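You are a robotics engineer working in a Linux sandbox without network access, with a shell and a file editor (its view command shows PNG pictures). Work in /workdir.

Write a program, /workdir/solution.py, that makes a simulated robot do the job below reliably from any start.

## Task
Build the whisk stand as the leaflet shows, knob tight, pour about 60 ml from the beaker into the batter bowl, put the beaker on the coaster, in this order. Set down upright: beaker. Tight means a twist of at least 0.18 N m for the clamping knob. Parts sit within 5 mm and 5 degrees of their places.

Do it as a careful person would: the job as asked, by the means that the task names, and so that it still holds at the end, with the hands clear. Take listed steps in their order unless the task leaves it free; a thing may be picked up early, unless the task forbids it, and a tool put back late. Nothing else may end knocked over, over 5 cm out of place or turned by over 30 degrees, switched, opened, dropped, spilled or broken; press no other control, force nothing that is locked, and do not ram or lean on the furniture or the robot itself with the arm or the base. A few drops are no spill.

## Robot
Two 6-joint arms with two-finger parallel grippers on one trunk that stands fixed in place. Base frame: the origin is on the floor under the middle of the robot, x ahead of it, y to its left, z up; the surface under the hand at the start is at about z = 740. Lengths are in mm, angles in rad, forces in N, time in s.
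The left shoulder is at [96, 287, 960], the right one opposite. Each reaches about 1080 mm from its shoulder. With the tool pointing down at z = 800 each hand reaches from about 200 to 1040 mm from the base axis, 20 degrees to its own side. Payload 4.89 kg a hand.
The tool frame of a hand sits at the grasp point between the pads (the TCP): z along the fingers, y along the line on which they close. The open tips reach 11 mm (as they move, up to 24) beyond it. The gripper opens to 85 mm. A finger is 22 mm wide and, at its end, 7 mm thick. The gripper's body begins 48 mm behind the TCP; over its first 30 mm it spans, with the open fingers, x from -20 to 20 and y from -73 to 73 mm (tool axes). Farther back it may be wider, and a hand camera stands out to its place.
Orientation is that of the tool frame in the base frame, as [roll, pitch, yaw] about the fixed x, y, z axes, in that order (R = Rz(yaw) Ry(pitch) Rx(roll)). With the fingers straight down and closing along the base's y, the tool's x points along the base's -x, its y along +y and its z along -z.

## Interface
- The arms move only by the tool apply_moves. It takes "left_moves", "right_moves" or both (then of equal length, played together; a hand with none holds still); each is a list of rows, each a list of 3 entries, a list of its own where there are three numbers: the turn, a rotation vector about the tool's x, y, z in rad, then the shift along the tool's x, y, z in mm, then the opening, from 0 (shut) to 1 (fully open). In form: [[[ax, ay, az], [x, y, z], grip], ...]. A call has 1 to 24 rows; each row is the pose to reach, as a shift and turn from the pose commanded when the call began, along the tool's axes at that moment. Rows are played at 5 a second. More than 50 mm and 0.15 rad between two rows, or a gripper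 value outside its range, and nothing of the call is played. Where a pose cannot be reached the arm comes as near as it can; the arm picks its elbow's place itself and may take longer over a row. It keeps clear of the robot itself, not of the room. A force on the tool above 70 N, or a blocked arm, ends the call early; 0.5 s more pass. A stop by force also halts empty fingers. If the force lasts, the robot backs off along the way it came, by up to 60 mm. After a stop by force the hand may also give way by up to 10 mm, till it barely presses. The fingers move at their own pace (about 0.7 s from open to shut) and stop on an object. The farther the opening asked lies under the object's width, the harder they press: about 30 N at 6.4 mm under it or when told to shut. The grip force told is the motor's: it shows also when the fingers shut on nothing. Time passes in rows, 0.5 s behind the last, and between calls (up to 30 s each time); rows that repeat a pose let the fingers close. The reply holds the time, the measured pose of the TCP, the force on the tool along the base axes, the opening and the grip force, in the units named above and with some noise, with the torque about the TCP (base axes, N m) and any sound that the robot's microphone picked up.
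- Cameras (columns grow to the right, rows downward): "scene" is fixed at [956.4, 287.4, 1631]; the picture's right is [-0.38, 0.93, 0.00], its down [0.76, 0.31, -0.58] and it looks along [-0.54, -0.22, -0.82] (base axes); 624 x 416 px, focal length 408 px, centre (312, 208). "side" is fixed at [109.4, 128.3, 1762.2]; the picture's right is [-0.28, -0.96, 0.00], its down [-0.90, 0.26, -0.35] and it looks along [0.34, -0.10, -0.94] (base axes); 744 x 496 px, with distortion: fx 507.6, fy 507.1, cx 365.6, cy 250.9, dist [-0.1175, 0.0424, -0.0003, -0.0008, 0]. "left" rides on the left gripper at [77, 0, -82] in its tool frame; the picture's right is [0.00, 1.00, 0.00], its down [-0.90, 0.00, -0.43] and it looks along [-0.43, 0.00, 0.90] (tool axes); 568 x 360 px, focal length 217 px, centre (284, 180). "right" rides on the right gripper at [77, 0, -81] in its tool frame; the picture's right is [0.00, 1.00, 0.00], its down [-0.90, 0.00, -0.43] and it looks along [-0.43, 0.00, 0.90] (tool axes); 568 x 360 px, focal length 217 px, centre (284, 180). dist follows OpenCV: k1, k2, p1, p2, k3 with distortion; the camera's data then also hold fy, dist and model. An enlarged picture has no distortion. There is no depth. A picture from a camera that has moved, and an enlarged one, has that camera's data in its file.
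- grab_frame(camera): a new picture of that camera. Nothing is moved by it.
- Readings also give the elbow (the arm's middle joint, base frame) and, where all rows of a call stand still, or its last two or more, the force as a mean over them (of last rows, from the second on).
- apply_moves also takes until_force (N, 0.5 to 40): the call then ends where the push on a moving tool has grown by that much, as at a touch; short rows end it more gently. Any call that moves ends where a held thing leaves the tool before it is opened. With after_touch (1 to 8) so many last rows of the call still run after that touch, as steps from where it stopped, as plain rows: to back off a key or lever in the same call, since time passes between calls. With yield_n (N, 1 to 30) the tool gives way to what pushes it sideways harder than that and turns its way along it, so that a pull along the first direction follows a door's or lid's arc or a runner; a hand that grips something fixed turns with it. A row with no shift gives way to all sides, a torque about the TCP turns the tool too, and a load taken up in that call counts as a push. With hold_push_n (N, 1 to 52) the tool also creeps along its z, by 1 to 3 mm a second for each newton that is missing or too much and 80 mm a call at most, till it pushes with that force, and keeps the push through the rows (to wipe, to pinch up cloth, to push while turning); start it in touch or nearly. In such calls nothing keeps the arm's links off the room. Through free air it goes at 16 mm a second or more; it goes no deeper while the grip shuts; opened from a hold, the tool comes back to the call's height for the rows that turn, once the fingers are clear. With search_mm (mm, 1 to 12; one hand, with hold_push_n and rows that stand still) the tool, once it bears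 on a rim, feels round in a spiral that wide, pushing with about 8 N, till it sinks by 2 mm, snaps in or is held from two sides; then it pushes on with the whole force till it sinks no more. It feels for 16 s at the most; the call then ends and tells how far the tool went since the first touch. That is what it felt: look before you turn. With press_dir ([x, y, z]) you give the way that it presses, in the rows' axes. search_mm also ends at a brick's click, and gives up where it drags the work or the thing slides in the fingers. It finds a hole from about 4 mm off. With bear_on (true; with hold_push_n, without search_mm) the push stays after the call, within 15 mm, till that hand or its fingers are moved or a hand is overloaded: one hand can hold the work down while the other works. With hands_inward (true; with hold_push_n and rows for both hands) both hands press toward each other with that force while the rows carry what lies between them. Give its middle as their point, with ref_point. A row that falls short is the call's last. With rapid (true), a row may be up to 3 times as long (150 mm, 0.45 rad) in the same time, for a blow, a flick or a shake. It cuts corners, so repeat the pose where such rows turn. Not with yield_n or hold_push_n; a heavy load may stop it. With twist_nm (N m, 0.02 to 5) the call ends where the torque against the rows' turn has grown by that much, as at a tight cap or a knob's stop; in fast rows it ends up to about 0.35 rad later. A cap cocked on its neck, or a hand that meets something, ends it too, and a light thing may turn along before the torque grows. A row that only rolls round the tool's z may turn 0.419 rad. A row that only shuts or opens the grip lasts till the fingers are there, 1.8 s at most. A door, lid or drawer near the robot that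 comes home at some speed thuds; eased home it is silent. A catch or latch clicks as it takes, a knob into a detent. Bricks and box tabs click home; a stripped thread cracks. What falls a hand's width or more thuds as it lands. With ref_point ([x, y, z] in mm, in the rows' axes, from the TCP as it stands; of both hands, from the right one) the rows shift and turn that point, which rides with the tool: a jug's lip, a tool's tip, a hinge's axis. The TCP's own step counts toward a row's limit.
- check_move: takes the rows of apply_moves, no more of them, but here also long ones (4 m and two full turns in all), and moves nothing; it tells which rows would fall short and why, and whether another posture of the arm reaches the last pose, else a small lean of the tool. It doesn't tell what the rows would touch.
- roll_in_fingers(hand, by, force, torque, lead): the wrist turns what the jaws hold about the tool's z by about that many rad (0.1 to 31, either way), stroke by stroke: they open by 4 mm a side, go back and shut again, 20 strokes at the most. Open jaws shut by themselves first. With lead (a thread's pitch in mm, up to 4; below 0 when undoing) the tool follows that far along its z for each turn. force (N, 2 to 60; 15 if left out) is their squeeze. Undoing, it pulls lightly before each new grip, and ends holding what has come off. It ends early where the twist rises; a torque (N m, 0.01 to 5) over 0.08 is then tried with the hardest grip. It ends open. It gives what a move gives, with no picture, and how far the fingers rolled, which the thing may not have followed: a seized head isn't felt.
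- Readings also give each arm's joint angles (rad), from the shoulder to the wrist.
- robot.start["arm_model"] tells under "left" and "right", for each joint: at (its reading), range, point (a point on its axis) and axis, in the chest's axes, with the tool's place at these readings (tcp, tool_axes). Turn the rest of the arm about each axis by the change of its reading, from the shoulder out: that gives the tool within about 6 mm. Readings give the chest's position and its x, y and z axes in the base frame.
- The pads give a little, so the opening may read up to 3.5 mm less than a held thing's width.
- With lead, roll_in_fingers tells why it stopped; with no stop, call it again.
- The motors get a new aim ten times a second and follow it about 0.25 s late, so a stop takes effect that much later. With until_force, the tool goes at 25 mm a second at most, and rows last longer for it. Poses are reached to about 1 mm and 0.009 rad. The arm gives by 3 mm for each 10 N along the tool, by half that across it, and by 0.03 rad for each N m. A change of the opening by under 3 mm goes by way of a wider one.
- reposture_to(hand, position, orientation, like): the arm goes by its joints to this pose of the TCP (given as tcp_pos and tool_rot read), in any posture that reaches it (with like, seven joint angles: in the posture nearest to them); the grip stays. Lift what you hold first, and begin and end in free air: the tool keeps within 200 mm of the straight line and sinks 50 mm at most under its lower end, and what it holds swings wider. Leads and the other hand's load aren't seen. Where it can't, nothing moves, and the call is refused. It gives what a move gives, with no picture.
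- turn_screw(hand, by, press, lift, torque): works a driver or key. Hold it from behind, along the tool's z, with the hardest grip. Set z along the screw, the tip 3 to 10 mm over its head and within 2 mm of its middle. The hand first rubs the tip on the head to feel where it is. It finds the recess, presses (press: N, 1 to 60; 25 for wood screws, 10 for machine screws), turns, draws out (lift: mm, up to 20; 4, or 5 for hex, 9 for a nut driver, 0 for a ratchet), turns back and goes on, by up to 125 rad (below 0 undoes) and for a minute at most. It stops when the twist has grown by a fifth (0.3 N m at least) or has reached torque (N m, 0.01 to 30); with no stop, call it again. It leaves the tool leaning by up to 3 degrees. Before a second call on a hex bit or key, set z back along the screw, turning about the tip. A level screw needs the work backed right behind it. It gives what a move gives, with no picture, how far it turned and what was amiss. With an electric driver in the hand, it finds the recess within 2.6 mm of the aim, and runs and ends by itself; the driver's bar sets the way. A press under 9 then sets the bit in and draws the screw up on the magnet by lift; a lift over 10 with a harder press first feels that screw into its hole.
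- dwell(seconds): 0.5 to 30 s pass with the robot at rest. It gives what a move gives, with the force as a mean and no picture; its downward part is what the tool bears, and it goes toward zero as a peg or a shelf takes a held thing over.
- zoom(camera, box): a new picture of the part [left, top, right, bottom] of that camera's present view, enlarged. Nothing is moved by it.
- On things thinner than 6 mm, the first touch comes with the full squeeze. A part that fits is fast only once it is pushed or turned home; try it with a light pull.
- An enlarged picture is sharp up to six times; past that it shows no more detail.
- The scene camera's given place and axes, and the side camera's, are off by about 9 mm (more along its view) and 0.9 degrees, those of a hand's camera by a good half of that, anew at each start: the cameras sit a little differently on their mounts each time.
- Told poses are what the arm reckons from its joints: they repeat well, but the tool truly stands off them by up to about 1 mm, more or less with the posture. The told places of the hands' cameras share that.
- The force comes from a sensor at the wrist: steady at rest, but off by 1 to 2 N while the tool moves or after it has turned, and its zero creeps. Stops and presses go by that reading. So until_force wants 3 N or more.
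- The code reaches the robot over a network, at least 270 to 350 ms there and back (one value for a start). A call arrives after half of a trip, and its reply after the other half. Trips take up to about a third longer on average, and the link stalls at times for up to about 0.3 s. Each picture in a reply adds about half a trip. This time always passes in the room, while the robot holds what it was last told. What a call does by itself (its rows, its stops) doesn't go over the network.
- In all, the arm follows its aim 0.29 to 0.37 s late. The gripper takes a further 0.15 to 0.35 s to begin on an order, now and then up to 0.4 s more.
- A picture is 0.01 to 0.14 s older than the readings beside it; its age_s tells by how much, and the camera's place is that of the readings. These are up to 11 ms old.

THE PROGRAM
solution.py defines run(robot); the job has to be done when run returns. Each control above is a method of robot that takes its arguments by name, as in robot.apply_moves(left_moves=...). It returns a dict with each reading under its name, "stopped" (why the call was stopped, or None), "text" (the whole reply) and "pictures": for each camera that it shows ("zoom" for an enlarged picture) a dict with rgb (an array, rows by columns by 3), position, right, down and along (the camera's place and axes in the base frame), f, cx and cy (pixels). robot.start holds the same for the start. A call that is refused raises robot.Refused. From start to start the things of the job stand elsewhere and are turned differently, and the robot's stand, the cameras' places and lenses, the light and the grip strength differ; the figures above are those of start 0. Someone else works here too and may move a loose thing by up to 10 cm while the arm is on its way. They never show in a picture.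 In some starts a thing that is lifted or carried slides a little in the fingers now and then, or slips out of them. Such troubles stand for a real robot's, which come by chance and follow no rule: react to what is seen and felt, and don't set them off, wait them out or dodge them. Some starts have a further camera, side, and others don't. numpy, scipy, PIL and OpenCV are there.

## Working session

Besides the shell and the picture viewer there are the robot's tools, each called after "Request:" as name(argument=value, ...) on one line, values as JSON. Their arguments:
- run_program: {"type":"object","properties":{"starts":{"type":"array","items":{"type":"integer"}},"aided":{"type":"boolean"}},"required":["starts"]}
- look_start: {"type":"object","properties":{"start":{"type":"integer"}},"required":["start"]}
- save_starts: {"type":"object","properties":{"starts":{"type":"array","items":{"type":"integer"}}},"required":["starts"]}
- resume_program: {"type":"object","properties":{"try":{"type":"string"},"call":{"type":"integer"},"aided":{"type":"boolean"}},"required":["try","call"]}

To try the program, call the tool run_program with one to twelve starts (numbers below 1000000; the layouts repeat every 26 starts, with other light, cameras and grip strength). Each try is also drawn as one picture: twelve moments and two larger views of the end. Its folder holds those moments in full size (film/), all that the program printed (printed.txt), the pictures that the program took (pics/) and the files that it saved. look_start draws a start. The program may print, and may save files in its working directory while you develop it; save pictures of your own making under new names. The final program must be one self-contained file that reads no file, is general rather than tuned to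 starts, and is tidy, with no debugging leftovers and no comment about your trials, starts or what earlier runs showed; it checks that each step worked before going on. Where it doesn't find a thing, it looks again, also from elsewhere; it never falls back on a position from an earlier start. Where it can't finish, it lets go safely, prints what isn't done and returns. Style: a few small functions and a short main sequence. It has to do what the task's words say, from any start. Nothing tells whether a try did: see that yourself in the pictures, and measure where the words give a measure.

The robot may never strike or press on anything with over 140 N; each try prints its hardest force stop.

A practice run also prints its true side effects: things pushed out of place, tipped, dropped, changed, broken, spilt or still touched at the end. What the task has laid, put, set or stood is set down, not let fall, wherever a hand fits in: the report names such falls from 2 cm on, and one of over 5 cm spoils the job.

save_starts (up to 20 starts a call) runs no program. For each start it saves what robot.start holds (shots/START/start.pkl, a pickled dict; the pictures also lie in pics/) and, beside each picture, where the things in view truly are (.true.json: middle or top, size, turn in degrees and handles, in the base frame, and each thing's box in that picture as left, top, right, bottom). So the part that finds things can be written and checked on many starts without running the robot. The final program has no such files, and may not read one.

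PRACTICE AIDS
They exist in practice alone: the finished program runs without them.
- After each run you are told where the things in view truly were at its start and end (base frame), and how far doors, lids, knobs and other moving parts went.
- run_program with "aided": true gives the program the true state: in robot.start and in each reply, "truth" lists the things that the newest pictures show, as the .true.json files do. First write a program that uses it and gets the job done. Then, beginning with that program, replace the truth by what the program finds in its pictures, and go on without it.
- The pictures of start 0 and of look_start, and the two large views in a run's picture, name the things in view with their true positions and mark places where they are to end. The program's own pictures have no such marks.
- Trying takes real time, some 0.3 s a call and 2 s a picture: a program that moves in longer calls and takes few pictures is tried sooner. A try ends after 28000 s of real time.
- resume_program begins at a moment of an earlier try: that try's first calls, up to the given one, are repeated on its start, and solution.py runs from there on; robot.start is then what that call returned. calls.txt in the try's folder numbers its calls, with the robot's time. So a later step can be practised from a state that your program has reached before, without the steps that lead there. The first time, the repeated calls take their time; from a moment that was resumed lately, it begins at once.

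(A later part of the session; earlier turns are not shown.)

```bash
cd /workdir && sed -n 1,520p solution.py
```

```text
"""Builds the whisk stand, pours from the beaker into the bowl and sets the beaker on the coaster.

Things are found by fitting their shapes to the pictures of the hand cameras. Lengths are in mm,
angles in rad, and a pose is a 4 x 4 matrix in the base frame.
"""
import collections
import contextlib
import functools
import itertools

import cv2
import numpy as np
from scipy.ndimage import median_filter
from scipy.spatial.transform import Rotation

UP = np.array([0.0, 0.0, 1.0])
DOWN = np.diag([-1.0, 1.0, -1.0, 1.0])
inv, norm, rad = np.linalg.inv, np.linalg.norm, np.radians


class Trouble(Exception):
    """A step did not work."""


# ---------------------------------------------------------------- poses

def shift(x=0.0, y=0.0, z=0.0):
    pose = np.eye(4)
    pose[:3, 3] = x, y, z
    return pose


def turn(x=0.0, y=0.0, z=0.0):
    pose = np.eye(4)
    pose[:3, :3] = cv2.Rodrigues(np.array([x, y, z], float))[0]
    return pose


def step(six):
    return shift(*six[:3]) @ turn(*six[3:])


def rotvec(pose):
    return Rotation.from_matrix(pose[:3, :3]).as_rotvec()


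def place(pose, points):
    return np.asarray(points) @ pose[:3, :3].T + pose[:3, 3]


def unit(vectors):
    return vectors / (norm(vectors, axis=-1, keepdims=True) + 1e-9)


def angle(a, b):
    return np.arccos(np.clip(unit(a) @ unit(b), -1, 1))


def upright(pose):
    """The same place and heading, without the lean."""
    axis = unit(np.cross(pose[:3, 2], UP)) * angle(pose[:3, 2], UP)
    return shift(*pose[:3, 3]) @ turn(*axis) @ turn(*rotvec(pose))


def around(count):
    return np.arange(count) * 2 * np.pi / count


def between(a, b, mm, radians):
    """Poses on the straight way from a to b, at most so far apart, without a."""
    way = inv(a) @ b
    six = np.r_[way[:3, 3], rotvec(way)]
    count = int(max(norm(six[:3]) / mm, norm(six[3:]) / radians)) + 1
    return [a @ step(six * (k + 1) / count) for k in range(count)]


# ---------------------------------------------------------------- shapes

PLAIN, YELLOW, WOOD, ORANGE, BROWN, PURPLE, PINK, GREY, DARK = range(-1, 8)

# How far a fit may shift and turn a pose.
SLIDE = (30, 30, 1e-4, 1e-6, 1e-6, 0.3)
FLAT = (30, 30, 5, 1e-6, 1e-6, 0.3)
FREE = (30, 30, 30, 0.2, 0.2, 0.3)
SETTLED = (5, 5, 0.2, 0.002, 0.002, 0.05)
FIRM = (0.4, 0.3, 0.4, 0.003, 0.005, 0.003)
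PINCHED = (5, 0.7, 5, 0.01, 0.1, 0.01)
RIM_HELD = (1, 1, 5, 0.05, 0.1, 0.03)


class Solid:
    """An outline of (radius, height) pairs swept round an upright axis at x.

    The sweep follows a circle, which ripple gives six lobes, or a square, which stretch lengthens along x.
    """
    CELL, BORDER = 0.25, 12

    def __init__(self, outline, colour=PLAIN, square=False, x=0.0, stretch=0.0, ripple=0.0, clear=False, drawn=True):
        self.outline = np.array(outline, float)
        self.colour, self.square, self.x, self.stretch, self.ripple = colour, square, x, stretch, ripple
        self.clear, self.drawn = clear, drawn
        self.low = self.outline.min(0) - self.BORDER
        self.high = self.outline.max(0) + self.BORDER
        self.table = self.distance_table()
        self.wall, self.slope = self.wall_points()
        self.creases = self.crease_points()

    def distance_table(self):
        outline = np.where(self.outline * [1, np.nan] == 0, -2 * self.BORDER, self.outline)
        inside = np.zeros(((self.high - self.low) / self.CELL + 2).astype(int)[::-1], np.uint8)
        cv2.fillPoly(inside, [np.rint((outline - self.low) / self.CELL).astype(np.int32)], 1)
        outer, inner = (cv2.distanceTransform(part, cv2.DIST_L2, 5) for part in (1 - inside, inside))
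        return (outer - np.maximum(inner - 1, 0)).T * self.CELL

    def wall_points(self):
        points, slopes = [], []
        for a, b in itertools.pairwise(self.outline):
            count = int(abs(b[1] - a[1]) / 2.1)
            points += [a + (b - a) * (k + 0.5) / count for k in range(count)]
            slopes += [unit(b - a)] * count
        return np.reshape(points, (-1, 2)), np.reshape(slopes, (-1, 2))

    def corners(self, r, z):
        if self.square:
            signs = (1, 1), (-1, 1), (-1, -1), (1, -1)
            return np.array([(self.x + i * (r + self.stretch), j * r, z) for i, j in signs])
        bearings = around(int(9 * r ** 0.5 + 0.3))
        spokes = np.exp(1j * bearings) * (r - self.ripple * np.cos(6 * bearings))
        return np.c_[spokes.real + self.x, spokes.imag, np.full(len(spokes), z)]

    def crease_points(self):
        """Rows of point and direction along the solid's own sharp edges."""
        rows, bends = [], np.diff(np.angle(np.diff(self.outline @ [1, 1j])))
        for r, z in self.outline[np.r_[True, np.cos(bends) < 0.87, True] & (self.outline[:, 0] > 0)]:
            loop = self.corners(r, z)
            if not self.square:
                rows += list(np.c_[loop, unit(np.roll(loop, -1, 0) - np.roll(loop, 1, 0))])
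            for a, b in zip(loop, np.roll(loop, -1, 0)) if self.square else ():
                count = int(2.1 * norm(b - a) ** 0.5)
                rows += [np.r_[a + (b - a) * t, unit(b - a)] for t in np.linspace(0.1, 0.9, count)]
        for point, slope in zip(self.wall, self.slope) if self.square else ():
            loop = self.corners(*point)
            rows += list(np.c_[loop, unit(self.corners(*point + slope) - loop)])
        return np.array(rows)

    def skin(self, count=150):
        """Points spread over the surface."""
        a, b = self.outline[:-1], self.outline[1:]
        area = np.r_[0, np.cumsum(norm(b - a, axis=1) * (a + b)[:, 0])]
        r, z = (np.interp(np.linspace(0, area[-1], count), area, column) for column in self.outline.T)
        bearing = np.arange(count) * 2.4
        if self.square:
            r = r / np.maximum(abs(np.cos(bearing)), abs(np.sin(bearing)))
        x = r * np.cos(bearing) * (1 + self.stretch / self.outline[:, 0].max())
        return np.c_[x + self.x, r * np.sin(bearing), z]

    def edges(self, eye):
        """Creases and, where the solid is round, its limbs as seen from the eye."""
        if self.square:
            return self.creases
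        (r, z), (dr, dz) = self.wall.T, self.slope.T
        towards = complex(eye[0] - self.x, eye[1])
        cosine = (r + dr / dz * (eye[2] - z)) / (abs(towards) + 1e-6)
        rows = [self.creases]
        for sign in (-1, 1):
            spoke = np.exp(1j * (np.angle(towards) + sign * np.arccos(np.clip(cosine, -1, 1))))
            limb = np.c_[r * spoke.real + self.x, r * spoke.imag, z, dr * spoke.real, dr * spoke.imag, dz]
            rows.append(limb[abs(cosine) < 0.95])
        return np.vstack(rows)

    def distance(self, points):
        """Signed distance, a little short off the corners."""
        x, y = abs(points[..., 0] - self.x) - self.stretch, abs(points[..., 1])
        r = np.maximum(x, y) if self.square else np.sqrt(x * x + y * y)
        if self.ripple:
            r = r + self.ripple * np.cos(6 * np.arctan2(y, x))
        near_r = np.clip(r, self.low[0], self.high[0])
        near_z = np.clip(points[..., 2], self.low[1], self.high[1])
        beyond = np.sqrt((r - near_r) ** 2 + (points[..., 2] - near_z) ** 2)
        return beyond + self.table[((near_r - self.low[0]) / self.CELL + 0.5).astype(int),
                                   ((near_z - self.low[1]) / self.CELL + 0.5).astype(int)]


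def rod(r, bottom, top, colour=PLAIN, **more):
    return Solid([(0, bottom), (r, bottom), (r, top), (0, top)], colour, **more)


def block(length, width, bottom, top, colour=PLAIN, **more):
    return rod(width / 2, bottom, top, colour, square=True, stretch=(length - width) / 2, **more)


class Thing:
    """A rigid thing; its origin is in its underside, and it looks the same after a turn by 1 / fold."""
    RAY_STEPS = np.r_[np.geomspace(1.5, 130, 18), 160, 190]

    def __init__(self, name, solids, fold=0, leans=(0,)):
        self.name, self.solids, self.fold, self.leans = name, solids, fold, leans
        self.pose, self.slack = None, FREE if any(leans) else FLAT
        self.seated, self.full, self.failed = False, None, []
        skins = [solid.skin() for solid in solids]
        self.skin = np.vstack(skins)
        self.colours = np.repeat([solid.colour for solid in solids], [len(skin) for skin in skins])
        self.middle = (self.skin.min(0) + self.skin.max(0)) / 2
        self.radius = norm(self.skin - self.middle, axis=1).max()

    @property
    def centre(self):
        return place(self.pose, self.middle)

    def distance(self, pose, points, opaque=False):
        local = place(inv(pose), points)
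        result = np.full(local.shape[:-1], np.inf)
        for solid in self.solids:
            if not (opaque and solid.clear):
                result = np.minimum(result, solid.distance(local))
        return result

    def others(self):
        return [thing for thing in THINGS if thing is not self and thing.pose is not None]

    def shows(self, pose, points, eye):
        """Which of its points neither this thing nor another one hides from the eye."""
        middle = place(pose, self.middle)
        rays = points + unit(eye - points) * np.minimum(self.RAY_STEPS, norm(eye - middle))[:, None, None]
        sight = middle + unit(eye - middle) * np.arange(0, 220, 20)[:, None]
        shown = self.distance(pose, rays, opaque=True).min(0) > -0.3
        for other in self.others():
            if other is not BOARD and other.distance(other.pose, sight, opaque=True).min() < self.radius:
                shown[shown] = other.distance(other.pose, rays[:, shown], opaque=True).min(0) > -0.5
        return shown

    def edges(self, pose, eye):
        """Points and directions of the edges that the eye sees."""
        rows = np.vstack([solid.edges(place(inv(pose), eye)) for solid in self.solids if solid.drawn])
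        points, directions = place(pose, rows[:, :3]), rows[:, 3:] @ pose[:3, :3].T
        shown = self.shows(pose, points, eye)
        return points[shown], directions[shown]


def spigot(z):
    return Solid([(0, z), (11, z), (11, z + 9.2), (9, z + 12), (0, z + 12)])


TABLE_Z = 740.0
SOCKET_X, SEAT_X, RING_X = 87.0, -38.4, -108.2

BOARD = Thing("board", [block(740, 320, 0, 8, YELLOW)], fold=2)
LEAFLET = Thing("leaflet", [block(420, 300, 0, 2, GREY)], fold=2, leans=(60,))
REST = Thing("column rest", [block(120, 60, 0, 36, WOOD)], fold=2)
HOLDER = Thing("whisk holder", [
    Solid([(0, 0), (36, 3.6), (26.6, 3.6), (26.6, 130), (22.9, 130), (22.9, 3.6), (0, 3.6)], WOOD, clear=True)])
COASTER = Thing("coaster", [rod(45, 0, 8, BROWN)], leans=(0, 10))
FOOT = Thing("foot", [
    block(234.6, 149.7, 0, 16, GREY),
    Solid([(10.3, 16), (19, 16), (19, 52), (12.3, 52), (10.3, 50), (10.3, 16)], GREY, square=True, x=SOCKET_X),
    Solid([(48, 16), (56, 16), (56, 20), (48, 19)], DARK, x=SEAT_X)], fold=1)
COLUMN = Thing("column", [
    block(20, 20, 0, 115), block(30, 30, 115, 120, GREY),
    block(14, 14, 120, 138, GREY), rod(3.8, 138, 150)], fold=4, leans=(0, 87))
BOWL = Thing("bowl", [
    Solid([(74, 75.5), (70.8, 75.5)], clear=True),
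    Solid([(0, 0), (28, 0), (45, 6), (58, 18), (66, 32), (71, 50), (74, 75), (70.8, 75), (68, 50), (63, 33),
           (55, 20), (43, 9), (27, 4), (0, 4)], drawn=False)], leans=(0, 5))
ARM = Thing("holder arm", [
    Solid([(7.3, 0), (17, 0), (17, 20), (8.8, 20), (7.3, 18.5), (7.3, 0)], ORANGE, square=True),
    Solid([(21.5, 0), (29, 0), (29, 20), (23, 20), (21.5, 18.5)], ORANGE, x=RING_X),
    block(66, 24, 2, 18, ORANGE, x=-49)], fold=1, leans=(0, 9))
KNOB = Thing("knob", [
    Solid([(4.2, 0), (11, 0), (11, 11), (0, 11), (0, 9), (4.2, 9)], DARK),
    Solid([(0, 11), (16, 11), (16, 23), (14, 25), (0, 25)], DARK, ripple=0.8)], fold=6, leans=(0, 5))
WHISK = Thing("whisk", [
    Solid([(0, 0), (10, 3), (16, 10), (18, 18), (15.5, 32), (2.5, 69.5), (0, 69.5)], clear=True, drawn=False),
    rod(6.3, 69.7, 91.7),
    Solid([(0, 91.7), (8.7, 91.7), (20.6, 103.7), (20.6, 122), (25.9, 122), (25.9, 142), (23.9, 144), (0, 144)], DARK),
    spigot(144)], leans=range(0, 106, 12))
MOTOR = Thing("motor", [
    rod(24.2, 0, 35.4, DARK), Solid([(0, 35.4), (24.4, 35.4), (23.7, 66), (0, 66)]),
    Solid([(0, 66), (23.2, 66), (22.5, 100), (0, 100)], DARK), spigot(100)], leans=(0, 10, 90))
BATTERY = Thing("battery", [
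    Solid([(0, 12), (11.3, 12), (11.5, 2.2), (13.2, 0), (23.3, 0), (23.5, 35.7), (21, 41), (0, 43.3)], PURPLE)],
    leans=(0, 14, 28, 90))
BEAKER = Thing("beaker", [
    Solid([(21.3, 0.3), (24.3, 4), (27.3, 85), (24.6, 85.5), (23.4, 5.5)], clear=True),
    Solid([(0, 0), (24.3, 0), (27.4, 85), (0, 85)], clear=True, drawn=False),
    rod(22, 5, 24, PINK, drawn=False)], leans=(0, 9))

PARTS = [COLUMN, ARM, KNOB, WHISK, MOTOR, BATTERY]
SMALL = [KNOB, BATTERY]
THINGS = [BOARD, FOOT, LEAFLET, COASTER, REST, BOWL, BEAKER, BATTERY, ARM, MOTOR, WHISK, KNOB, COLUMN, HOLDER]
BARE_SPOTS = []


# ---------------------------------------------------------------- the robot's own shape

def tip_z(opening):
    """How far the finger tips reach beyond the TCP."""
    return np.sqrt(57.2 ** 2 - (opening / 2 - 4.9) ** 2) - 32.4


def gripper_blocks(opening):
    """Corners of the parts of the gripper that its own camera sees."""
    y, tip = opening / 2, tip_z(opening)
    pad = [(y - 1, tip + 1.5), (y + 9, tip + 1.5), (y + 15, tip - 8), (y + 15, tip - 40), (y - 1, tip - 40)]
    joint = [(y - 1, tip - 36), (y + 15, tip - 36), (y + 34, tip - 44), (74, -85), (y - 1, tip - 50)]
    knuckle = [(y - 2, tip - 48), (y + 12, tip - 50), (50, -85), (5, -77)]
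    palm = [(0, -58), (17, -58), (45, -85), (0, -85)]
    return [[(x, side * y, z) for y, z in outline for x in (-half, half)]
            for outline, half in ((pad, 12.5), (joint, 16), (knuckle, 21), (palm, 18)) for side in (-1, 1)]


@functools.cache
def gripper_balls(opening):
    """Balls (x, y, z, radius) that fill the gripper."""
    y, tip = opening / 2, tip_z(opening)
    balls = [(x, y + 3.5, tip - back, 3.5) for x in (-7.5, 0, 7.5) for back in (3.5, 11, 18.5, 26, 34)]
    balls += [(x, y + 8, tip - back, 5.5) for x in (-3, 3) for back in (11, 21, 31)]
    balls += [(x, y + out, tip - back, 6.5) for x in (-8, 8) for out, back in ((7, 44), (16, 49), (25, 51))]
    balls += [(x, 13 + t * (y - 6), -77 + t * (tip + 33), 6.5) for x in (-12, 0, 12) for t in (0.3, 0.6)]
    balls += [(0, 63 + t * (y - 38), -78 + t * (tip + 27), 13) for t in (0, 0.35, 0.7)]
    balls += [(0, 8, -62, 14), (0, 25, -84, 21)]
    balls = [(x, side * y, z, r) for x, y, z, r in balls for side in (-1, 1)]
    balls += [(0, 0, z, 42) for z in (-130, -165, -200, -240, -275)]
    return np.array(balls + [(-43, 0, -101, 27), (80, 0, -98, 30), (55, 0, -115, 16)])


# ---------------------------------------------------------------- pictures

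# Least and most log(red / green), log(green / blue) and lightness, from YELLOW to DARK.
COLOUR_RANGES = np.float32([
    (0.00, 0.35, 0.55, 9.00, 0.45, 9.00), (0.06, 0.30, 0.12, 0.58, 0.50, 9.00),
    (0.31, 0.90, 0.26, 0.95, 0.30, 9.00), (0.16, 0.50, 0.00, 0.36, 0.20, 0.78),
    (0.15, 9.00, -9.0, -0.33, 0.10, 9.00), (0.20, 0.70, -0.35, 0.20, 0.55, 9.00),
    (-0.12, 0.13, -0.12, 0.15, 0.45, 9.00), (-0.20, 0.24, -0.33, 0.22, -9.0, 0.62)])


class View:
    """A picture of a hand's camera, whose told place is corrected by that hand's mount."""

    def __init__(self, picture, hand):
        axes = np.column_stack([picture[key] for key in ("right", "down", "along")])
        self.told = shift(*picture["position"]) @ turn(*rotvec(axes))
        self.hand, self.f = hand, picture["f"]
        self.centre = np.array([picture["cx"], picture["cy"]]) - 0.5
        self.rgb = cv2.GaussianBlur(np.asarray(picture["rgb"], np.float32), (0, 0), 0.7)
        self.free = np.zeros(self.rgb.shape[:2], np.uint8)
        self.free[3:-3, 3:-3] = 1
        for corners in gripper_blocks(hand.opening):
            pixels = self.project(place(hand.pose, corners))[0]
            cv2.fillConvexPoly(self.free, cv2.convexHull(pixels.astype(np.int32)), 0)

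    @property
    def pose(self):
        return self.told @ self.hand.mount

    def project(self, points):
        local = place(inv(self.pose), points)
        depth = np.maximum(local[..., 2], 5)
        return local[..., :2] * self.f / depth[..., None] + self.centre, depth

    def colours(self):
        """How well each pixel fits each colour, from 0 to 1."""
        r, g, b = np.moveaxis(np.log(self.rgb + 15), 2, 0)
        light = self.rgb.max(2) / np.percentile(self.rgb[..., 0], 88)
        shades, ranges = np.array([r - g, g - b, light]), COLOUR_RANGES[..., None, None]
        insides = (np.minimum(shades - ends[::2], ends[1::2] - shades).min(0) for ends in ranges)
        return np.dstack([np.float16(np.clip(0.5 + inside / 0.12, 0, 1)) for inside in insides])


def sample(image, pixels):
    shape = pixels.shape[:-1] + image.shape[2:]
    if not len(pixels):
        return np.zeros(shape)
    flat = np.asarray(pixels, np.float32).reshape(len(pixels), -1, 2)
    return cv2.remap(image, flat, None, cv2.INTER_LINEAR).reshape(shape)


def match_edges(view, points, directions, reach):
    """Seeks the picture's edge within reach of each edge point.

    Gives the points in view, the way across each edge, the gap along it, the mm per pixel there and
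    how clear the edge is (0 to 1).
    """
    pixels, depth = view.project(points)
    seen = sample(view.free, pixels) > 0
    points, pixels, scale = points[seen], pixels[seen], depth[seen] / view.f
    across = unit(np.cross(directions[seen], points - view.pose[:3, 3]))
    normal = across @ view.pose[:3, :2]
    scale, normal = scale * norm(normal, axis=1), unit(normal)
    stride = np.maximum(reach / scale / 8, 0.6)
    ticks = np.arange(-10, 11)
    lines = pixels[:, None] + (normal * stride[:, None])[:, None] * ticks[:, None]
    aside = (normal[:, ::-1] * [1, -1] * np.maximum(0.7 / scale, 1)[:, None])[:, None]
    a, b, c = (sample(view.rgb, lines + k * aside) for k in (-1, 0, 1))
    line = (a + b + c) / 3
    jump = norm(line[:, 2:] - line[:, :-2], axis=2) / np.minimum(stride, 1.5)[:, None]
    jump *= sample(view.free, lines[:, 1:-1]) > 0
    before, peak, after = jump[:, :-2], jump[:, 1:-1], jump[:, 2:]
    gap = ticks[2:-2] + np.clip(0.5 * (after - before) / np.maximum(2 * peak - before - after, 1e-3), -1, 1)
    gap *= (stride * scale)[:, None]
    strength = np.maximum(peak - norm(a - c, axis=2)[:, 2:-2], 0) / (line[:, 2:-2].mean(2) + 60)
    clear = (peak >= np.maximum(before, after)) * strength ** 2 / (strength ** 2 + 0.07 ** 2)
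    spread = np.maximum(0.6 * reach, scale)[:, None]
    best = np.arange(len(points)), np.argmax(clear * np.exp(-0.5 * (gap / spread) ** 2), axis=1)
    return points, across, gap[best], scale, clear[best]


def edge_rows(thing, pose, view, reach):
    """Each edge point's line of action (6 numbers about the base origin), its gap and its weight."""
    points, across, gap, scale, clear = match_edges(view, *thing.edges(pose, view.pose[:3, 3]), reach)
    return np.c_[across, np.cross(points, across)], gap, np.hypot(0.5 * scale, 0.2 * reach), clear


def in_frame(lines, frame):
    """How a small step in that frame moves each edge point across its edge."""
    across, moment = lines[:, :3], lines[:, 3:] - np.cross(frame[:3, 3], lines[:, :3])
    return np.c_[across @ frame[:3, :3], moment @ frame[:3, :3]]


def solve(rows, gap, noise, clear, slack, so_far):
    """The robust least squares step; slack tells how far each unknown is expected to go in all."""
    change = np.zeros(len(slack))
    for width in (4, 2.5, 1.5, 1.5):
        weight = 0.1 * clear / noise ** 2 / (1 + ((gap - rows @ change) / noise / width) ** 2) ** 2
        change = np.linalg.solve(rows.T * weight @ rows + np.diag(slack ** -2.0),
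                                 rows.T @ (weight * gap) - so_far / slack ** 2)
    return change


def fit(thing, pose, views, slack, reaches, frame=None):
    """Moves the pose until the thing's edges lie on those of the pictures."""
    frame = shift(*place(pose, thing.middle)) if frame is None else frame
    local, so_far = inv(frame) @ pose, np.zeros(6)
    for reach in reaches:
        lines, *rest = map(np.concatenate, zip(*(edge_rows(thing, frame @ local, view, reach) for view in views)))
        change = solve(in_frame(lines, frame), *rest, np.array(slack), so_far)
        frame, so_far = frame @ step(change), so_far + change
    return frame @ local


def calibrate(hands, things, views, reaches):
    """Fits the cameras' mounts together with the poses of things that lie flat."""
    unknowns = [*hands, *things]
    slack = np.ravel([(6, 6, 6, 0.01, 0.01, 0.01)] * len(hands) + [SLIDE if t is BOARD else FLAT for t in things])
    for reach in reaches:
        found = []
        for thing, view in itertools.product(things, views):
            lines, *rest = edge_rows(thing, thing.pose, view, reach)
            rows = np.zeros((len(lines), len(unknowns), 6))
            rows[:, unknowns.index(thing)] = in_frame(lines, thing.pose)
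            rows[:, unknowns.index(view.hand)] = -in_frame(lines, view.pose)
            found.append((rows.reshape(len(lines), len(slack)), *rest))
        change = solve(*map(np.concatenate, zip(*found)), slack, 0 * slack).reshape(-1, 6)
        for hand, six in zip(hands, change):
            hand.mount = hand.mount @ step(six)
        for thing, six in zip(things, change[len(hands):]):
            thing.pose = thing.pose @ step(six)


# ---------------------------------------------------------------- finding things

LIKE_ENOUGH = 0.25


class Cues:
    """For each cell of the space over the table, the colours and level edges that the views agree on."""
    CELL, BEARINGS = 4.0, 8

    def __init__(self, views, low=(130, -700, TABLE_Z), high=(1170, 640, TABLE_Z + 190)):
        self.low = np.array(low, float)
        xs, ys, zs = (np.arange(a, b, self.CELL) for a, b in zip(low, high))
        self.shape = len(zs), len(ys), len(xs)
        layers = [self.layers(view, (self.low + high) / 2) for view in views]
        self.grid = np.zeros((len(COLOUR_RANGES) + self.BEARINGS, *self.shape), np.uint8)
        for k, z in enumerate(zs):
            self.grid[:, k] = self.level(views, layers, z)
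        self.grid *= self.over_table()
        self.cells = self.grid.reshape(len(self.grid), -1)

    def over_table(self):
        top = cv2.morphologyEx(np.uint8(self.grid[YELLOW, 0] + self.grid[WOOD, 0] > 3), cv2.MORPH_OPEN, np.ones((9, 9)))
        return cv2.dilate(cv2.fillConvexPoly(top, cv2.convexHull(cv2.findNonZero(top)), 1), np.ones((15, 15)))

    def bare_spots(self):
        """Places on the bare table or board, each with the room that it has all round."""
        for colour, height in ((WOOD, 0), (YELLOW, 2)):
            bare = np.pad(np.uint8(self.grid[colour, height] > 3), 1)
            room = cv2.distanceTransform(cv2.medianBlur(bare, 5), cv2.DIST_L2, 5)[1::6, 1::6] * self.CELL
            for y, x in np.argwhere(room > 50):
                yield self.low + self.CELL * np.array([6 * x, 6 * y, height]), min(room[y, x], 100)

    def strike(self, thing):
        """Takes out the cues that a found thing explains."""
        margin = 30 if thing is LEAFLET else 3
        skin = place(thing.pose, thing.skin) - self.low
        low = np.clip((skin.min(0) - margin - 8) // self.CELL, 0, self.shape[::-1]).astype(int)
        high = np.clip((skin.max(0) + margin + 8) // self.CELL, 0, self.shape[::-1]).astype(int)
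        cells = np.indices(high - low).reshape(3, -1).T + low
        x, y, z = cells[thing.distance(thing.pose, self.low + self.CELL * cells) < margin].T
        self.grid[:, z, y, x] = 0

    def layers(self, view, middle):
        blur = 0.3 * self.CELL * view.f / norm(middle - view.pose[:3, 3])
        stack = np.uint8(np.dstack([np.log(view.rgb / 50 + 1), view.free, view.colours]) * 128 + 0.5)
        return [cv2.GaussianBlur(stack[..., k:k + 4], (0, 0), blur) for k in (0, 4, 8)]

    def level(self, views, layers, z):
        plane = np.array([[self.CELL, 0, self.low[0]], [0, self.CELL, self.low[1]], [0, 0, z], [0, 0, 1]])
        count, total = 0.7, 0
        for view, images in zip(views, layers):
            lens = np.array([[view.f, 0, view.centre[0]], [0, view.f, view.centre[1]], [0, 0, 1]])
            warp = lens @ inv(view.pose)[:3] @ plane
            flat = np.float32([channel for image in images for channel in cv2.split(cv2.warpPerspective(
                image, warp, self.shape[:0:-1], flags=cv2.WARP_INVERSE_MAP | cv2.INTER_LINEAR))]) / 128
            seen = cv2.erode(np.float32(flat[3] > 0.99), None)
            dx, dy = (np.array([cv2.Sobel(c, -1, k, 1 - k) for c in flat[:3]]) for k in (1, 0))
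            xx, yy, xy = (dx * dx).sum(0), (dy * dy).sum(0), (dx * dy).sum(0)
            energy = xx + yy + 0.15
            total = total + seen * np.array([(yy - xx) / energy, -2 * xy / energy, *flat[4:]])
            count = count + seen
```

Request:
run_program(starts=[147,148,149,150,152,153,154,155])

```text
start 147: the program ran to its end; ended at 1035 s after 329 calls; force stops 0; side effects: none; picture: runs/035_start147/film.png
truly, at the start (base frame, mm): whisk stand foot middle [625.0, -38.0, 774.0], turned -89.0 degrees; steel column middle [376.0, -185.0, 815.0], turned -11.0 degrees; batter bowl middle [605.0, 205.0, 786.0], turned -167.0 degrees; holder arm middle [461.0, -33.0, 758.0], turned 86.0 degrees; geared whisk middle [587.0, -173.0, 780.0], turned 18.0 degrees; clamping knob middle [466.0, -255.0, 797.0], turned 177.0 degrees; blender motor middle [704.0, -360.0, 804.0], turned -75.0 degrees; battery pack middle [771.0, -156.0, 766.0], turned 88.0 degrees; beaker middle [441.0, 273.0, 791.0], turned 10.0 degrees; coaster middle [418.0, 138.0, 752.0], turned -136.0 degrees; whisk holder middle [664.0, -220.0, 813.0], turned -89.0 degrees; column rest middle [479.0, -248.0, 766.0], turned -89.0 degrees
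truly, at the end (base frame, mm): whisk stand foot middle [625.0, -38.0, 774.0], turned -89.0 degrees; steel column middle [627.0, -125.0, 839.0], turned -179.0 degrees; batter bowl middle [624.0, 0.0, 802.0], turned 14.0 degrees; holder arm middle [626.0, -64.0, 892.0], turned -89.0 degrees; geared whisk middle [625.0, -16.0, 858.0], turned -57.0 degrees; clamping knob middle [627.0, -123.0, 916.0], turned -64.0 degrees; blender motor middle [625.0, -14.0, 980.0], turned -133.0 degrees; battery pack middle [625.0, -13.0, 1045.0], turned -134.0 degrees; beaker middle [444.0, 139.0, 799.0], turned 10.0 degrees; coaster middle [443.0, 139.0, 753.0], turned -136.0 degrees
Trouble: the whisk slipped out.
About 57 ml are poured.
Done.

start 148: the program ran to its end; ended at 841 s after 251 calls; force stops 0; side effects: none; picture: runs/035_start148/film.png
truly, at the start (base frame, mm): whisk stand foot middle [611.0, -33.0, 774.0], turned -90.0 degrees; steel column middle [528.0, -429.0, 815.0], turned -99.0 degrees; batter bowl middle [631.0, 225.0, 786.0], turned -90.0 degrees; holder arm middle [466.0, -20.0, 758.0], turned -90.0 degrees; geared whisk middle [705.0, -295.0, 770.0], turned 173.0 degrees; clamping knob middle [457.0, -282.0, 797.0], turned -28.0 degrees; blender motor middle [559.0, -266.0, 804.0], turned -113.0 degrees; battery pack middle [681.0, -405.0, 770.0], turned 138.0 degrees; beaker middle [424.0, 319.0, 791.0], turned 142.0 degrees; coaster middle [453.0, 188.0, 753.0], turned -163.0 degrees; tea towel middle [735.0, 447.0, 761.0], its own corners [[853.0, 466.0, 741.0], [726.0, 520.0, 741.0], [668.0, 379.0, 741.0], [695.0, 336.0, 740.0]], 22% lying open; column rest middle [461.0, -240.0, 766.0], turned -90.0 degrees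; whisk holder middle [646.0, -215.0, 813.0], turned -90.0 degrees
truly, at the end (base frame, mm): whisk stand foot middle [611.0, -32.0, 775.0], turned -90.0 degrees; steel column middle [611.0, -118.0, 840.0], turned -180.0 degrees; batter bowl middle [610.0, 4.0, 802.0], turned 7.0 degrees; holder arm middle [611.0, -58.0, 893.0], turned -90.0 degrees; geared whisk middle [610.0, -10.0, 858.0], turned -111.0 degrees; clamping knob middle [611.0, -117.0, 916.0], turned 59.0 degrees; blender motor middle [610.0, -8.0, 980.0], turned 159.0 degrees; battery pack middle [610.0, -7.0, 1045.0], turned -7.0 degrees; beaker middle [450.0, 190.0, 799.0], turned 107.0 degrees; coaster middle [452.0, 188.0, 753.0], turned -163.0 degrees
About 64 ml are poured.
Done.

start 149: the program ran to its end; ended at 791 s after 250 calls; force stops 0; side effects: none; picture: runs/035_start149/film.png
truly, at the start (base frame, mm): whisk stand foot middle [517.0, -96.0, 774.0], turned -93.0 degrees; steel column middle [725.0, -244.0, 753.0], turned -85.0 degrees; batter bowl middle [549.0, 161.0, 786.0], turned -93.0 degrees; holder arm middle [367.0, -113.0, 758.0], turned -68.0 degrees; geared whisk middle [610.0, -366.0, 766.0], turned -127.0 degrees; clamping knob middle [374.0, -336.0, 796.0], turned 8.0 degrees; blender motor middle [424.0, -537.0, 764.0], turned 176.0 degrees; battery pack middle [594.0, -422.0, 769.0], turned 37.0 degrees; beaker middle [405.0, 244.0, 791.0], turned -94.0 degrees; coaster middle [367.0, 125.0, 752.0], turned -118.0 degrees; whisk holder middle [544.0, -280.0, 813.0], turned -93.0 degrees; whisk stand leaflet middle [779.0, 88.0, 873.0], turned -87.0 degrees; column rest middle [358.0, -296.0, 766.0], turned -93.0 degrees
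truly, at the end (base frame, mm): whisk stand foot middle [518.0, -96.0, 774.0], turned -93.0 degrees; steel column middle [514.0, -182.0, 839.0], turned 177.0 degrees; batter bowl middle [519.0, -58.0, 802.0], turned -35.0 degrees; holder arm middle [517.0, -122.0, 892.0], turned -93.0 degrees; geared whisk middle [521.0, -74.0, 857.0], turned -101.0 degrees; clamping knob middle [514.0, -181.0, 916.0], turned 62.0 degrees; blender motor middle [521.0, -72.0, 979.0], turned 106.0 degrees; battery pack middle [521.0, -71.0, 1045.0], turned 101.0 degrees; beaker middle [365.0, 124.0, 799.0], turned -119.0 degrees; coaster middle [367.0, 125.0, 752.0], turned -118.0 degrees
About 59 ml are poured.
Done.

start 150: the program ran to its end; ended at 830 s after 239 calls; force stops 0; side effects: none; picture: runs/035_start150/film.png
truly, at the start (base frame, mm): whisk stand foot middle [476.0, -92.0, 774.0], turned -91.0 degrees; steel column middle [233.0, -307.0, 815.0], turned 132.0 degrees; batter bowl middle [473.0, 136.0, 786.0], turned 99.0 degrees; holder arm middle [317.0, -141.0, 758.0], turned -87.0 degrees; geared whisk middle [495.0, -369.0, 772.0], turned 164.0 degrees; clamping knob middle [322.0, -329.0, 797.0], turned -91.0 degrees; blender motor middle [383.0, -452.0, 804.0], turned 3.0 degrees; battery pack middle [603.0, -437.0, 767.0], turned 112.0 degrees; beaker middle [236.0, 201.0, 783.0], turned 145.0 degrees; coaster middle [319.0, 90.0, 752.0], turned -7.0 degrees; whisk holder middle [508.0, -275.0, 813.0], turned -91.0 degrees; whisk stand leaflet middle [726.0, 100.0, 873.0], turned -89.0 degrees
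truly, at the end (base frame, mm): whisk stand foot middle [476.0, -91.0, 774.0], turned -91.0 degrees; steel column middle [475.0, -178.0, 839.0], turned 179.0 degrees; batter bowl middle [477.0, -54.0, 802.0], turned -172.0 degrees; holder arm middle [476.0, -117.0, 892.0], turned -92.0 degrees; geared whisk middle [477.0, -69.0, 857.0], turned -133.0 degrees; clamping knob middle [475.0, -177.0, 916.0], turned -67.0 degrees; blender motor middle [478.0, -67.0, 980.0], turned 62.0 degrees; battery pack middle [478.0, -66.0, 1045.0], turned -111.0 degrees; beaker middle [236.0, 201.0, 783.0], turned 145.0 degrees; coaster middle [319.0, 89.0, 753.0], turned -7.0 degrees
Trouble: the left arm fell short (None).
Trouble: the left arm fell short (None).
Trouble: the left arm fell short (None).
Trouble: the left arm fell short (None).
Trouble: the left arm fell short (None).
Trouble: the left arm fell short (None).
Trouble: the left arm fell short (None).
Trouble: the left arm fell short (None).
Trouble: the left arm fell short (None).
Trouble: the left arm fell short (None).
Not done: pour, put the beaker on the coaster

start 152: the program ran to its end; ended at 864 s after 256 calls; force stops 0; side effects: none; picture: runs/035_start152/film.png
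truly, at the start (base frame, mm): whisk stand foot middle [511.0, 117.0, 775.0], turned -90.0 degrees; steel column middle [287.0, -17.0, 815.0], turned 162.0 degrees; batter bowl middle [569.0, 372.0, 787.0], turned 97.0 degrees; holder arm middle [366.0, 130.0, 759.0], turned -90.0 degrees; geared whisk middle [675.0, -135.0, 762.0], turned 16.0 degrees; clamping knob middle [361.0, -123.0, 797.0], turned -90.0 degrees; blender motor middle [613.0, -229.0, 804.0], turned 91.0 degrees; battery pack middle [326.0, -195.0, 770.0], turned 156.0 degrees; beaker middle [409.0, 438.0, 792.0], turned 174.0 degrees; coaster middle [331.0, 290.0, 753.0], turned -20.0 degrees; whisk holder middle [546.0, -65.0, 813.0], turned -90.0 degrees; column rest middle [361.0, -90.0, 766.0], turned -90.0 degrees; tea towel middle [635.0, 597.0, 761.0], its own corners [[753.0, 616.0, 741.0], [626.0, 670.0, 741.0], [568.0, 529.0, 741.0], [595.0, 486.0, 740.0]], 22% lying open; yellow backdrop board middle [471.0, 120.0, 745.0], turned -90.0 degrees; whisk stand leaflet middle [766.0, 290.0, 873.0], turned -90.0 degrees
truly, at the end (base frame, mm): whisk stand foot middle [511.0, 117.0, 774.0], turned -90.0 degrees; steel column middle [511.0, 31.0, 839.0], turned -90.0 degrees; batter bowl middle [512.0, 154.0, 802.0], turned 19.0 degrees; holder arm middle [512.0, 91.0, 892.0], turned -91.0 degrees; geared whisk middle [512.0, 139.0, 858.0], turned 168.0 degrees; clamping knob middle [511.0, 32.0, 916.0], turned 118.0 degrees; blender motor middle [512.0, 141.0, 980.0], turned 61.0 degrees; battery pack middle [512.0, 142.0, 1045.0], turned -43.0 degrees; beaker middle [331.0, 290.0, 799.0], turned 147.0 degrees; coaster middle [331.0, 290.0, 753.0], turned -20.0 degrees
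About 55 ml are poured.
Done.

start 153: the program ran to its end; ended at 1017 s after 308 calls; force stops 0; side effects: none; picture: runs/035_start153/film.png
truly, at the start (base frame, mm): whisk stand foot middle [561.0, 17.0, 774.0], turned -90.0 degrees; steel column middle [391.0, -290.0, 823.0], turned 52.0 degrees; batter bowl middle [594.0, 229.0, 786.0], turned 0.0 degrees; holder arm middle [375.0, 44.0, 758.0], turned -118.0 degrees; geared whisk middle [494.0, -340.0, 766.0], turned 9.0 degrees; clamping knob middle [411.0, -223.0, 797.0], turned -90.0 degrees; blender motor middle [498.0, -148.0, 804.0], turned 134.0 degrees; battery pack middle [622.0, -318.0, 770.0], turned -150.0 degrees; beaker middle [448.0, 305.0, 791.0], turned 30.0 degrees; coaster middle [421.0, 195.0, 752.0], turned -90.0 degrees; whisk holder middle [596.0, -165.0, 813.0], turned -90.0 degrees; column rest middle [411.0, -190.0, 766.0], turned -90.0 degrees; tea towel middle [685.0, 497.0, 761.0], its own corners [[803.0, 516.0, 741.0], [676.0, 570.0, 741.0], [618.0, 430.0, 741.0], [645.0, 386.0, 740.0]], 22% lying open; yellow backdrop board middle [521.0, 20.0, 744.0], turned -90.0 degrees
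truly, at the end (base frame, mm): whisk stand foot middle [561.0, 17.0, 774.0], turned -90.0 degrees; steel column middle [561.0, -69.0, 839.0], turned 0.0 degrees; batter bowl middle [563.0, 54.0, 802.0], turned -60.0 degrees; holder arm middle [561.0, -8.0, 892.0], turned -90.0 degrees; geared whisk middle [561.0, 39.0, 858.0], turned 135.0 degrees; clamping knob middle [561.0, -68.0, 916.0], turned -119.0 degrees; blender motor middle [561.0, 41.0, 980.0], turned 165.0 degrees; battery pack middle [561.0, 42.0, 1046.0], turned -39.0 degrees; beaker middle [420.0, 196.0, 799.0], turned 33.0 degrees; coaster middle [421.0, 195.0, 753.0], turned -90.0 degrees
Trouble: the battery slipped out.
Trouble: the beaker slid in the fingers.
About 58 ml are poured.
Done.

start 154: the program ran to its end; ended at 1041 s after 332 calls; force stops 0; side effects: none; picture: runs/035_start154/film.png
truly, at the start (base frame, mm): whisk stand foot middle [460.0, 2.0, 774.0], turned -89.0 degrees; steel column middle [321.0, -347.0, 823.0], turned 159.0 degrees; batter bowl middle [502.0, 238.0, 786.0], turned -166.0 degrees; holder arm middle [298.0, -5.0, 758.0], turned 121.0 degrees; geared whisk middle [557.0, -391.0, 762.0], turned -109.0 degrees; clamping knob middle [314.0, -240.0, 796.0], turned -89.0 degrees; blender motor middle [580.0, -194.0, 804.0], turned 23.0 degrees; battery pack middle [606.0, -275.0, 766.0], turned 47.0 degrees; beaker middle [298.0, 285.0, 791.0], turned 167.0 degrees; coaster middle [318.0, 178.0, 752.0], turned -89.0 degrees; whisk holder middle [498.0, -180.0, 813.0], turned -89.0 degrees
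truly, at the end (base frame, mm): whisk stand foot middle [460.0, 2.0, 774.0], turned -89.0 degrees; steel column middle [462.0, -84.0, 839.0], turned 1.0 degrees; batter bowl middle [462.0, 40.0, 802.0], turned 134.0 degrees; holder arm middle [462.0, -23.0, 892.0], turned -91.0 degrees; geared whisk middle [462.0, 24.0, 857.0], turned 6.0 degrees; clamping knob middle [462.0, -83.0, 916.0], turned -1.0 degrees; blender motor middle [462.0, 26.0, 979.0], turned -3.0 degrees; battery pack middle [462.0, 27.0, 1045.0], turned 175.0 degrees; beaker middle [318.0, 178.0, 799.0], turned 127.0 degrees; coaster middle [318.0, 178.0, 752.0], turned -89.0 degrees; tea towel middle [585.0, 497.0, 762.0], its own corners [[703.0, 516.0, 741.0], [576.0, 570.0, 741.0], [518.0, 429.0, 741.0], [542.0, 390.0, 743.0]], 22% lying open
Trouble: the holder arm slipped out.
Trouble: the motor slipped out.
About 60 ml are poured.
Done.

start 155: the program ran to its end; ended at 923 s after 295 calls; force stops 0; side effects: none; picture: runs/035_start155/film.png
truly, at the start (base frame, mm): whisk stand foot middle [461.0, -82.0, 774.0], turned -90.0 degrees; steel column middle [479.0, -384.0, 823.0], turned -87.0 degrees; batter bowl middle [509.0, 145.0, 786.0], turned 67.0 degrees; holder arm middle [316.0, -70.0, 758.0], turned -90.0 degrees; geared whisk middle [575.0, -334.0, 766.0], turned 51.0 degrees; clamping knob middle [311.0, -323.0, 797.0], turned -90.0 degrees; blender motor middle [405.0, -409.0, 804.0], turned 87.0 degrees; battery pack middle [414.0, -330.0, 770.0], turned -64.0 degrees; beaker middle [310.0, 274.0, 791.0], turned 121.0 degrees; coaster middle [275.0, 84.0, 752.0], turned -68.0 degrees; whisk holder middle [496.0, -265.0, 813.0], turned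 -90.0 degrees; whisk stand leaflet middle [728.0, 85.0, 873.0], turned -93.0 degrees; tea towel middle [585.0, 397.0, 761.0], its own corners [[703.0, 417.0, 741.0], [576.0, 471.0, 741.0], [518.0, 330.0, 741.0], [544.0, 286.0, 740.0]], 22% lying open
truly, at the end (base frame, mm): whisk stand foot middle [461.0, -82.0, 774.0], turned -90.0 degrees; steel column middle [461.0, -169.0, 839.0], turned -90.0 degrees; batter bowl middle [462.0, -45.0, 802.0], turned 127.0 degrees; holder arm middle [462.0, -108.0, 892.0], turned -91.0 degrees; geared whisk middle [463.0, -60.0, 858.0], turned -36.0 degrees; clamping knob middle [461.0, -168.0, 916.0], turned 123.0 degrees; blender motor middle [463.0, -58.0, 980.0], turned 122.0 degrees; battery pack middle [463.0, -57.0, 1045.0], turned -93.0 degrees; beaker middle [273.0, 82.0, 799.0], turned -123.0 degrees; coaster middle [275.0, 84.0, 753.0], turned -68.0 degrees
Trouble: the whisk slipped out.
Trouble: the motor slid in the fingers.
About 58 ml are poured.
Done.
```

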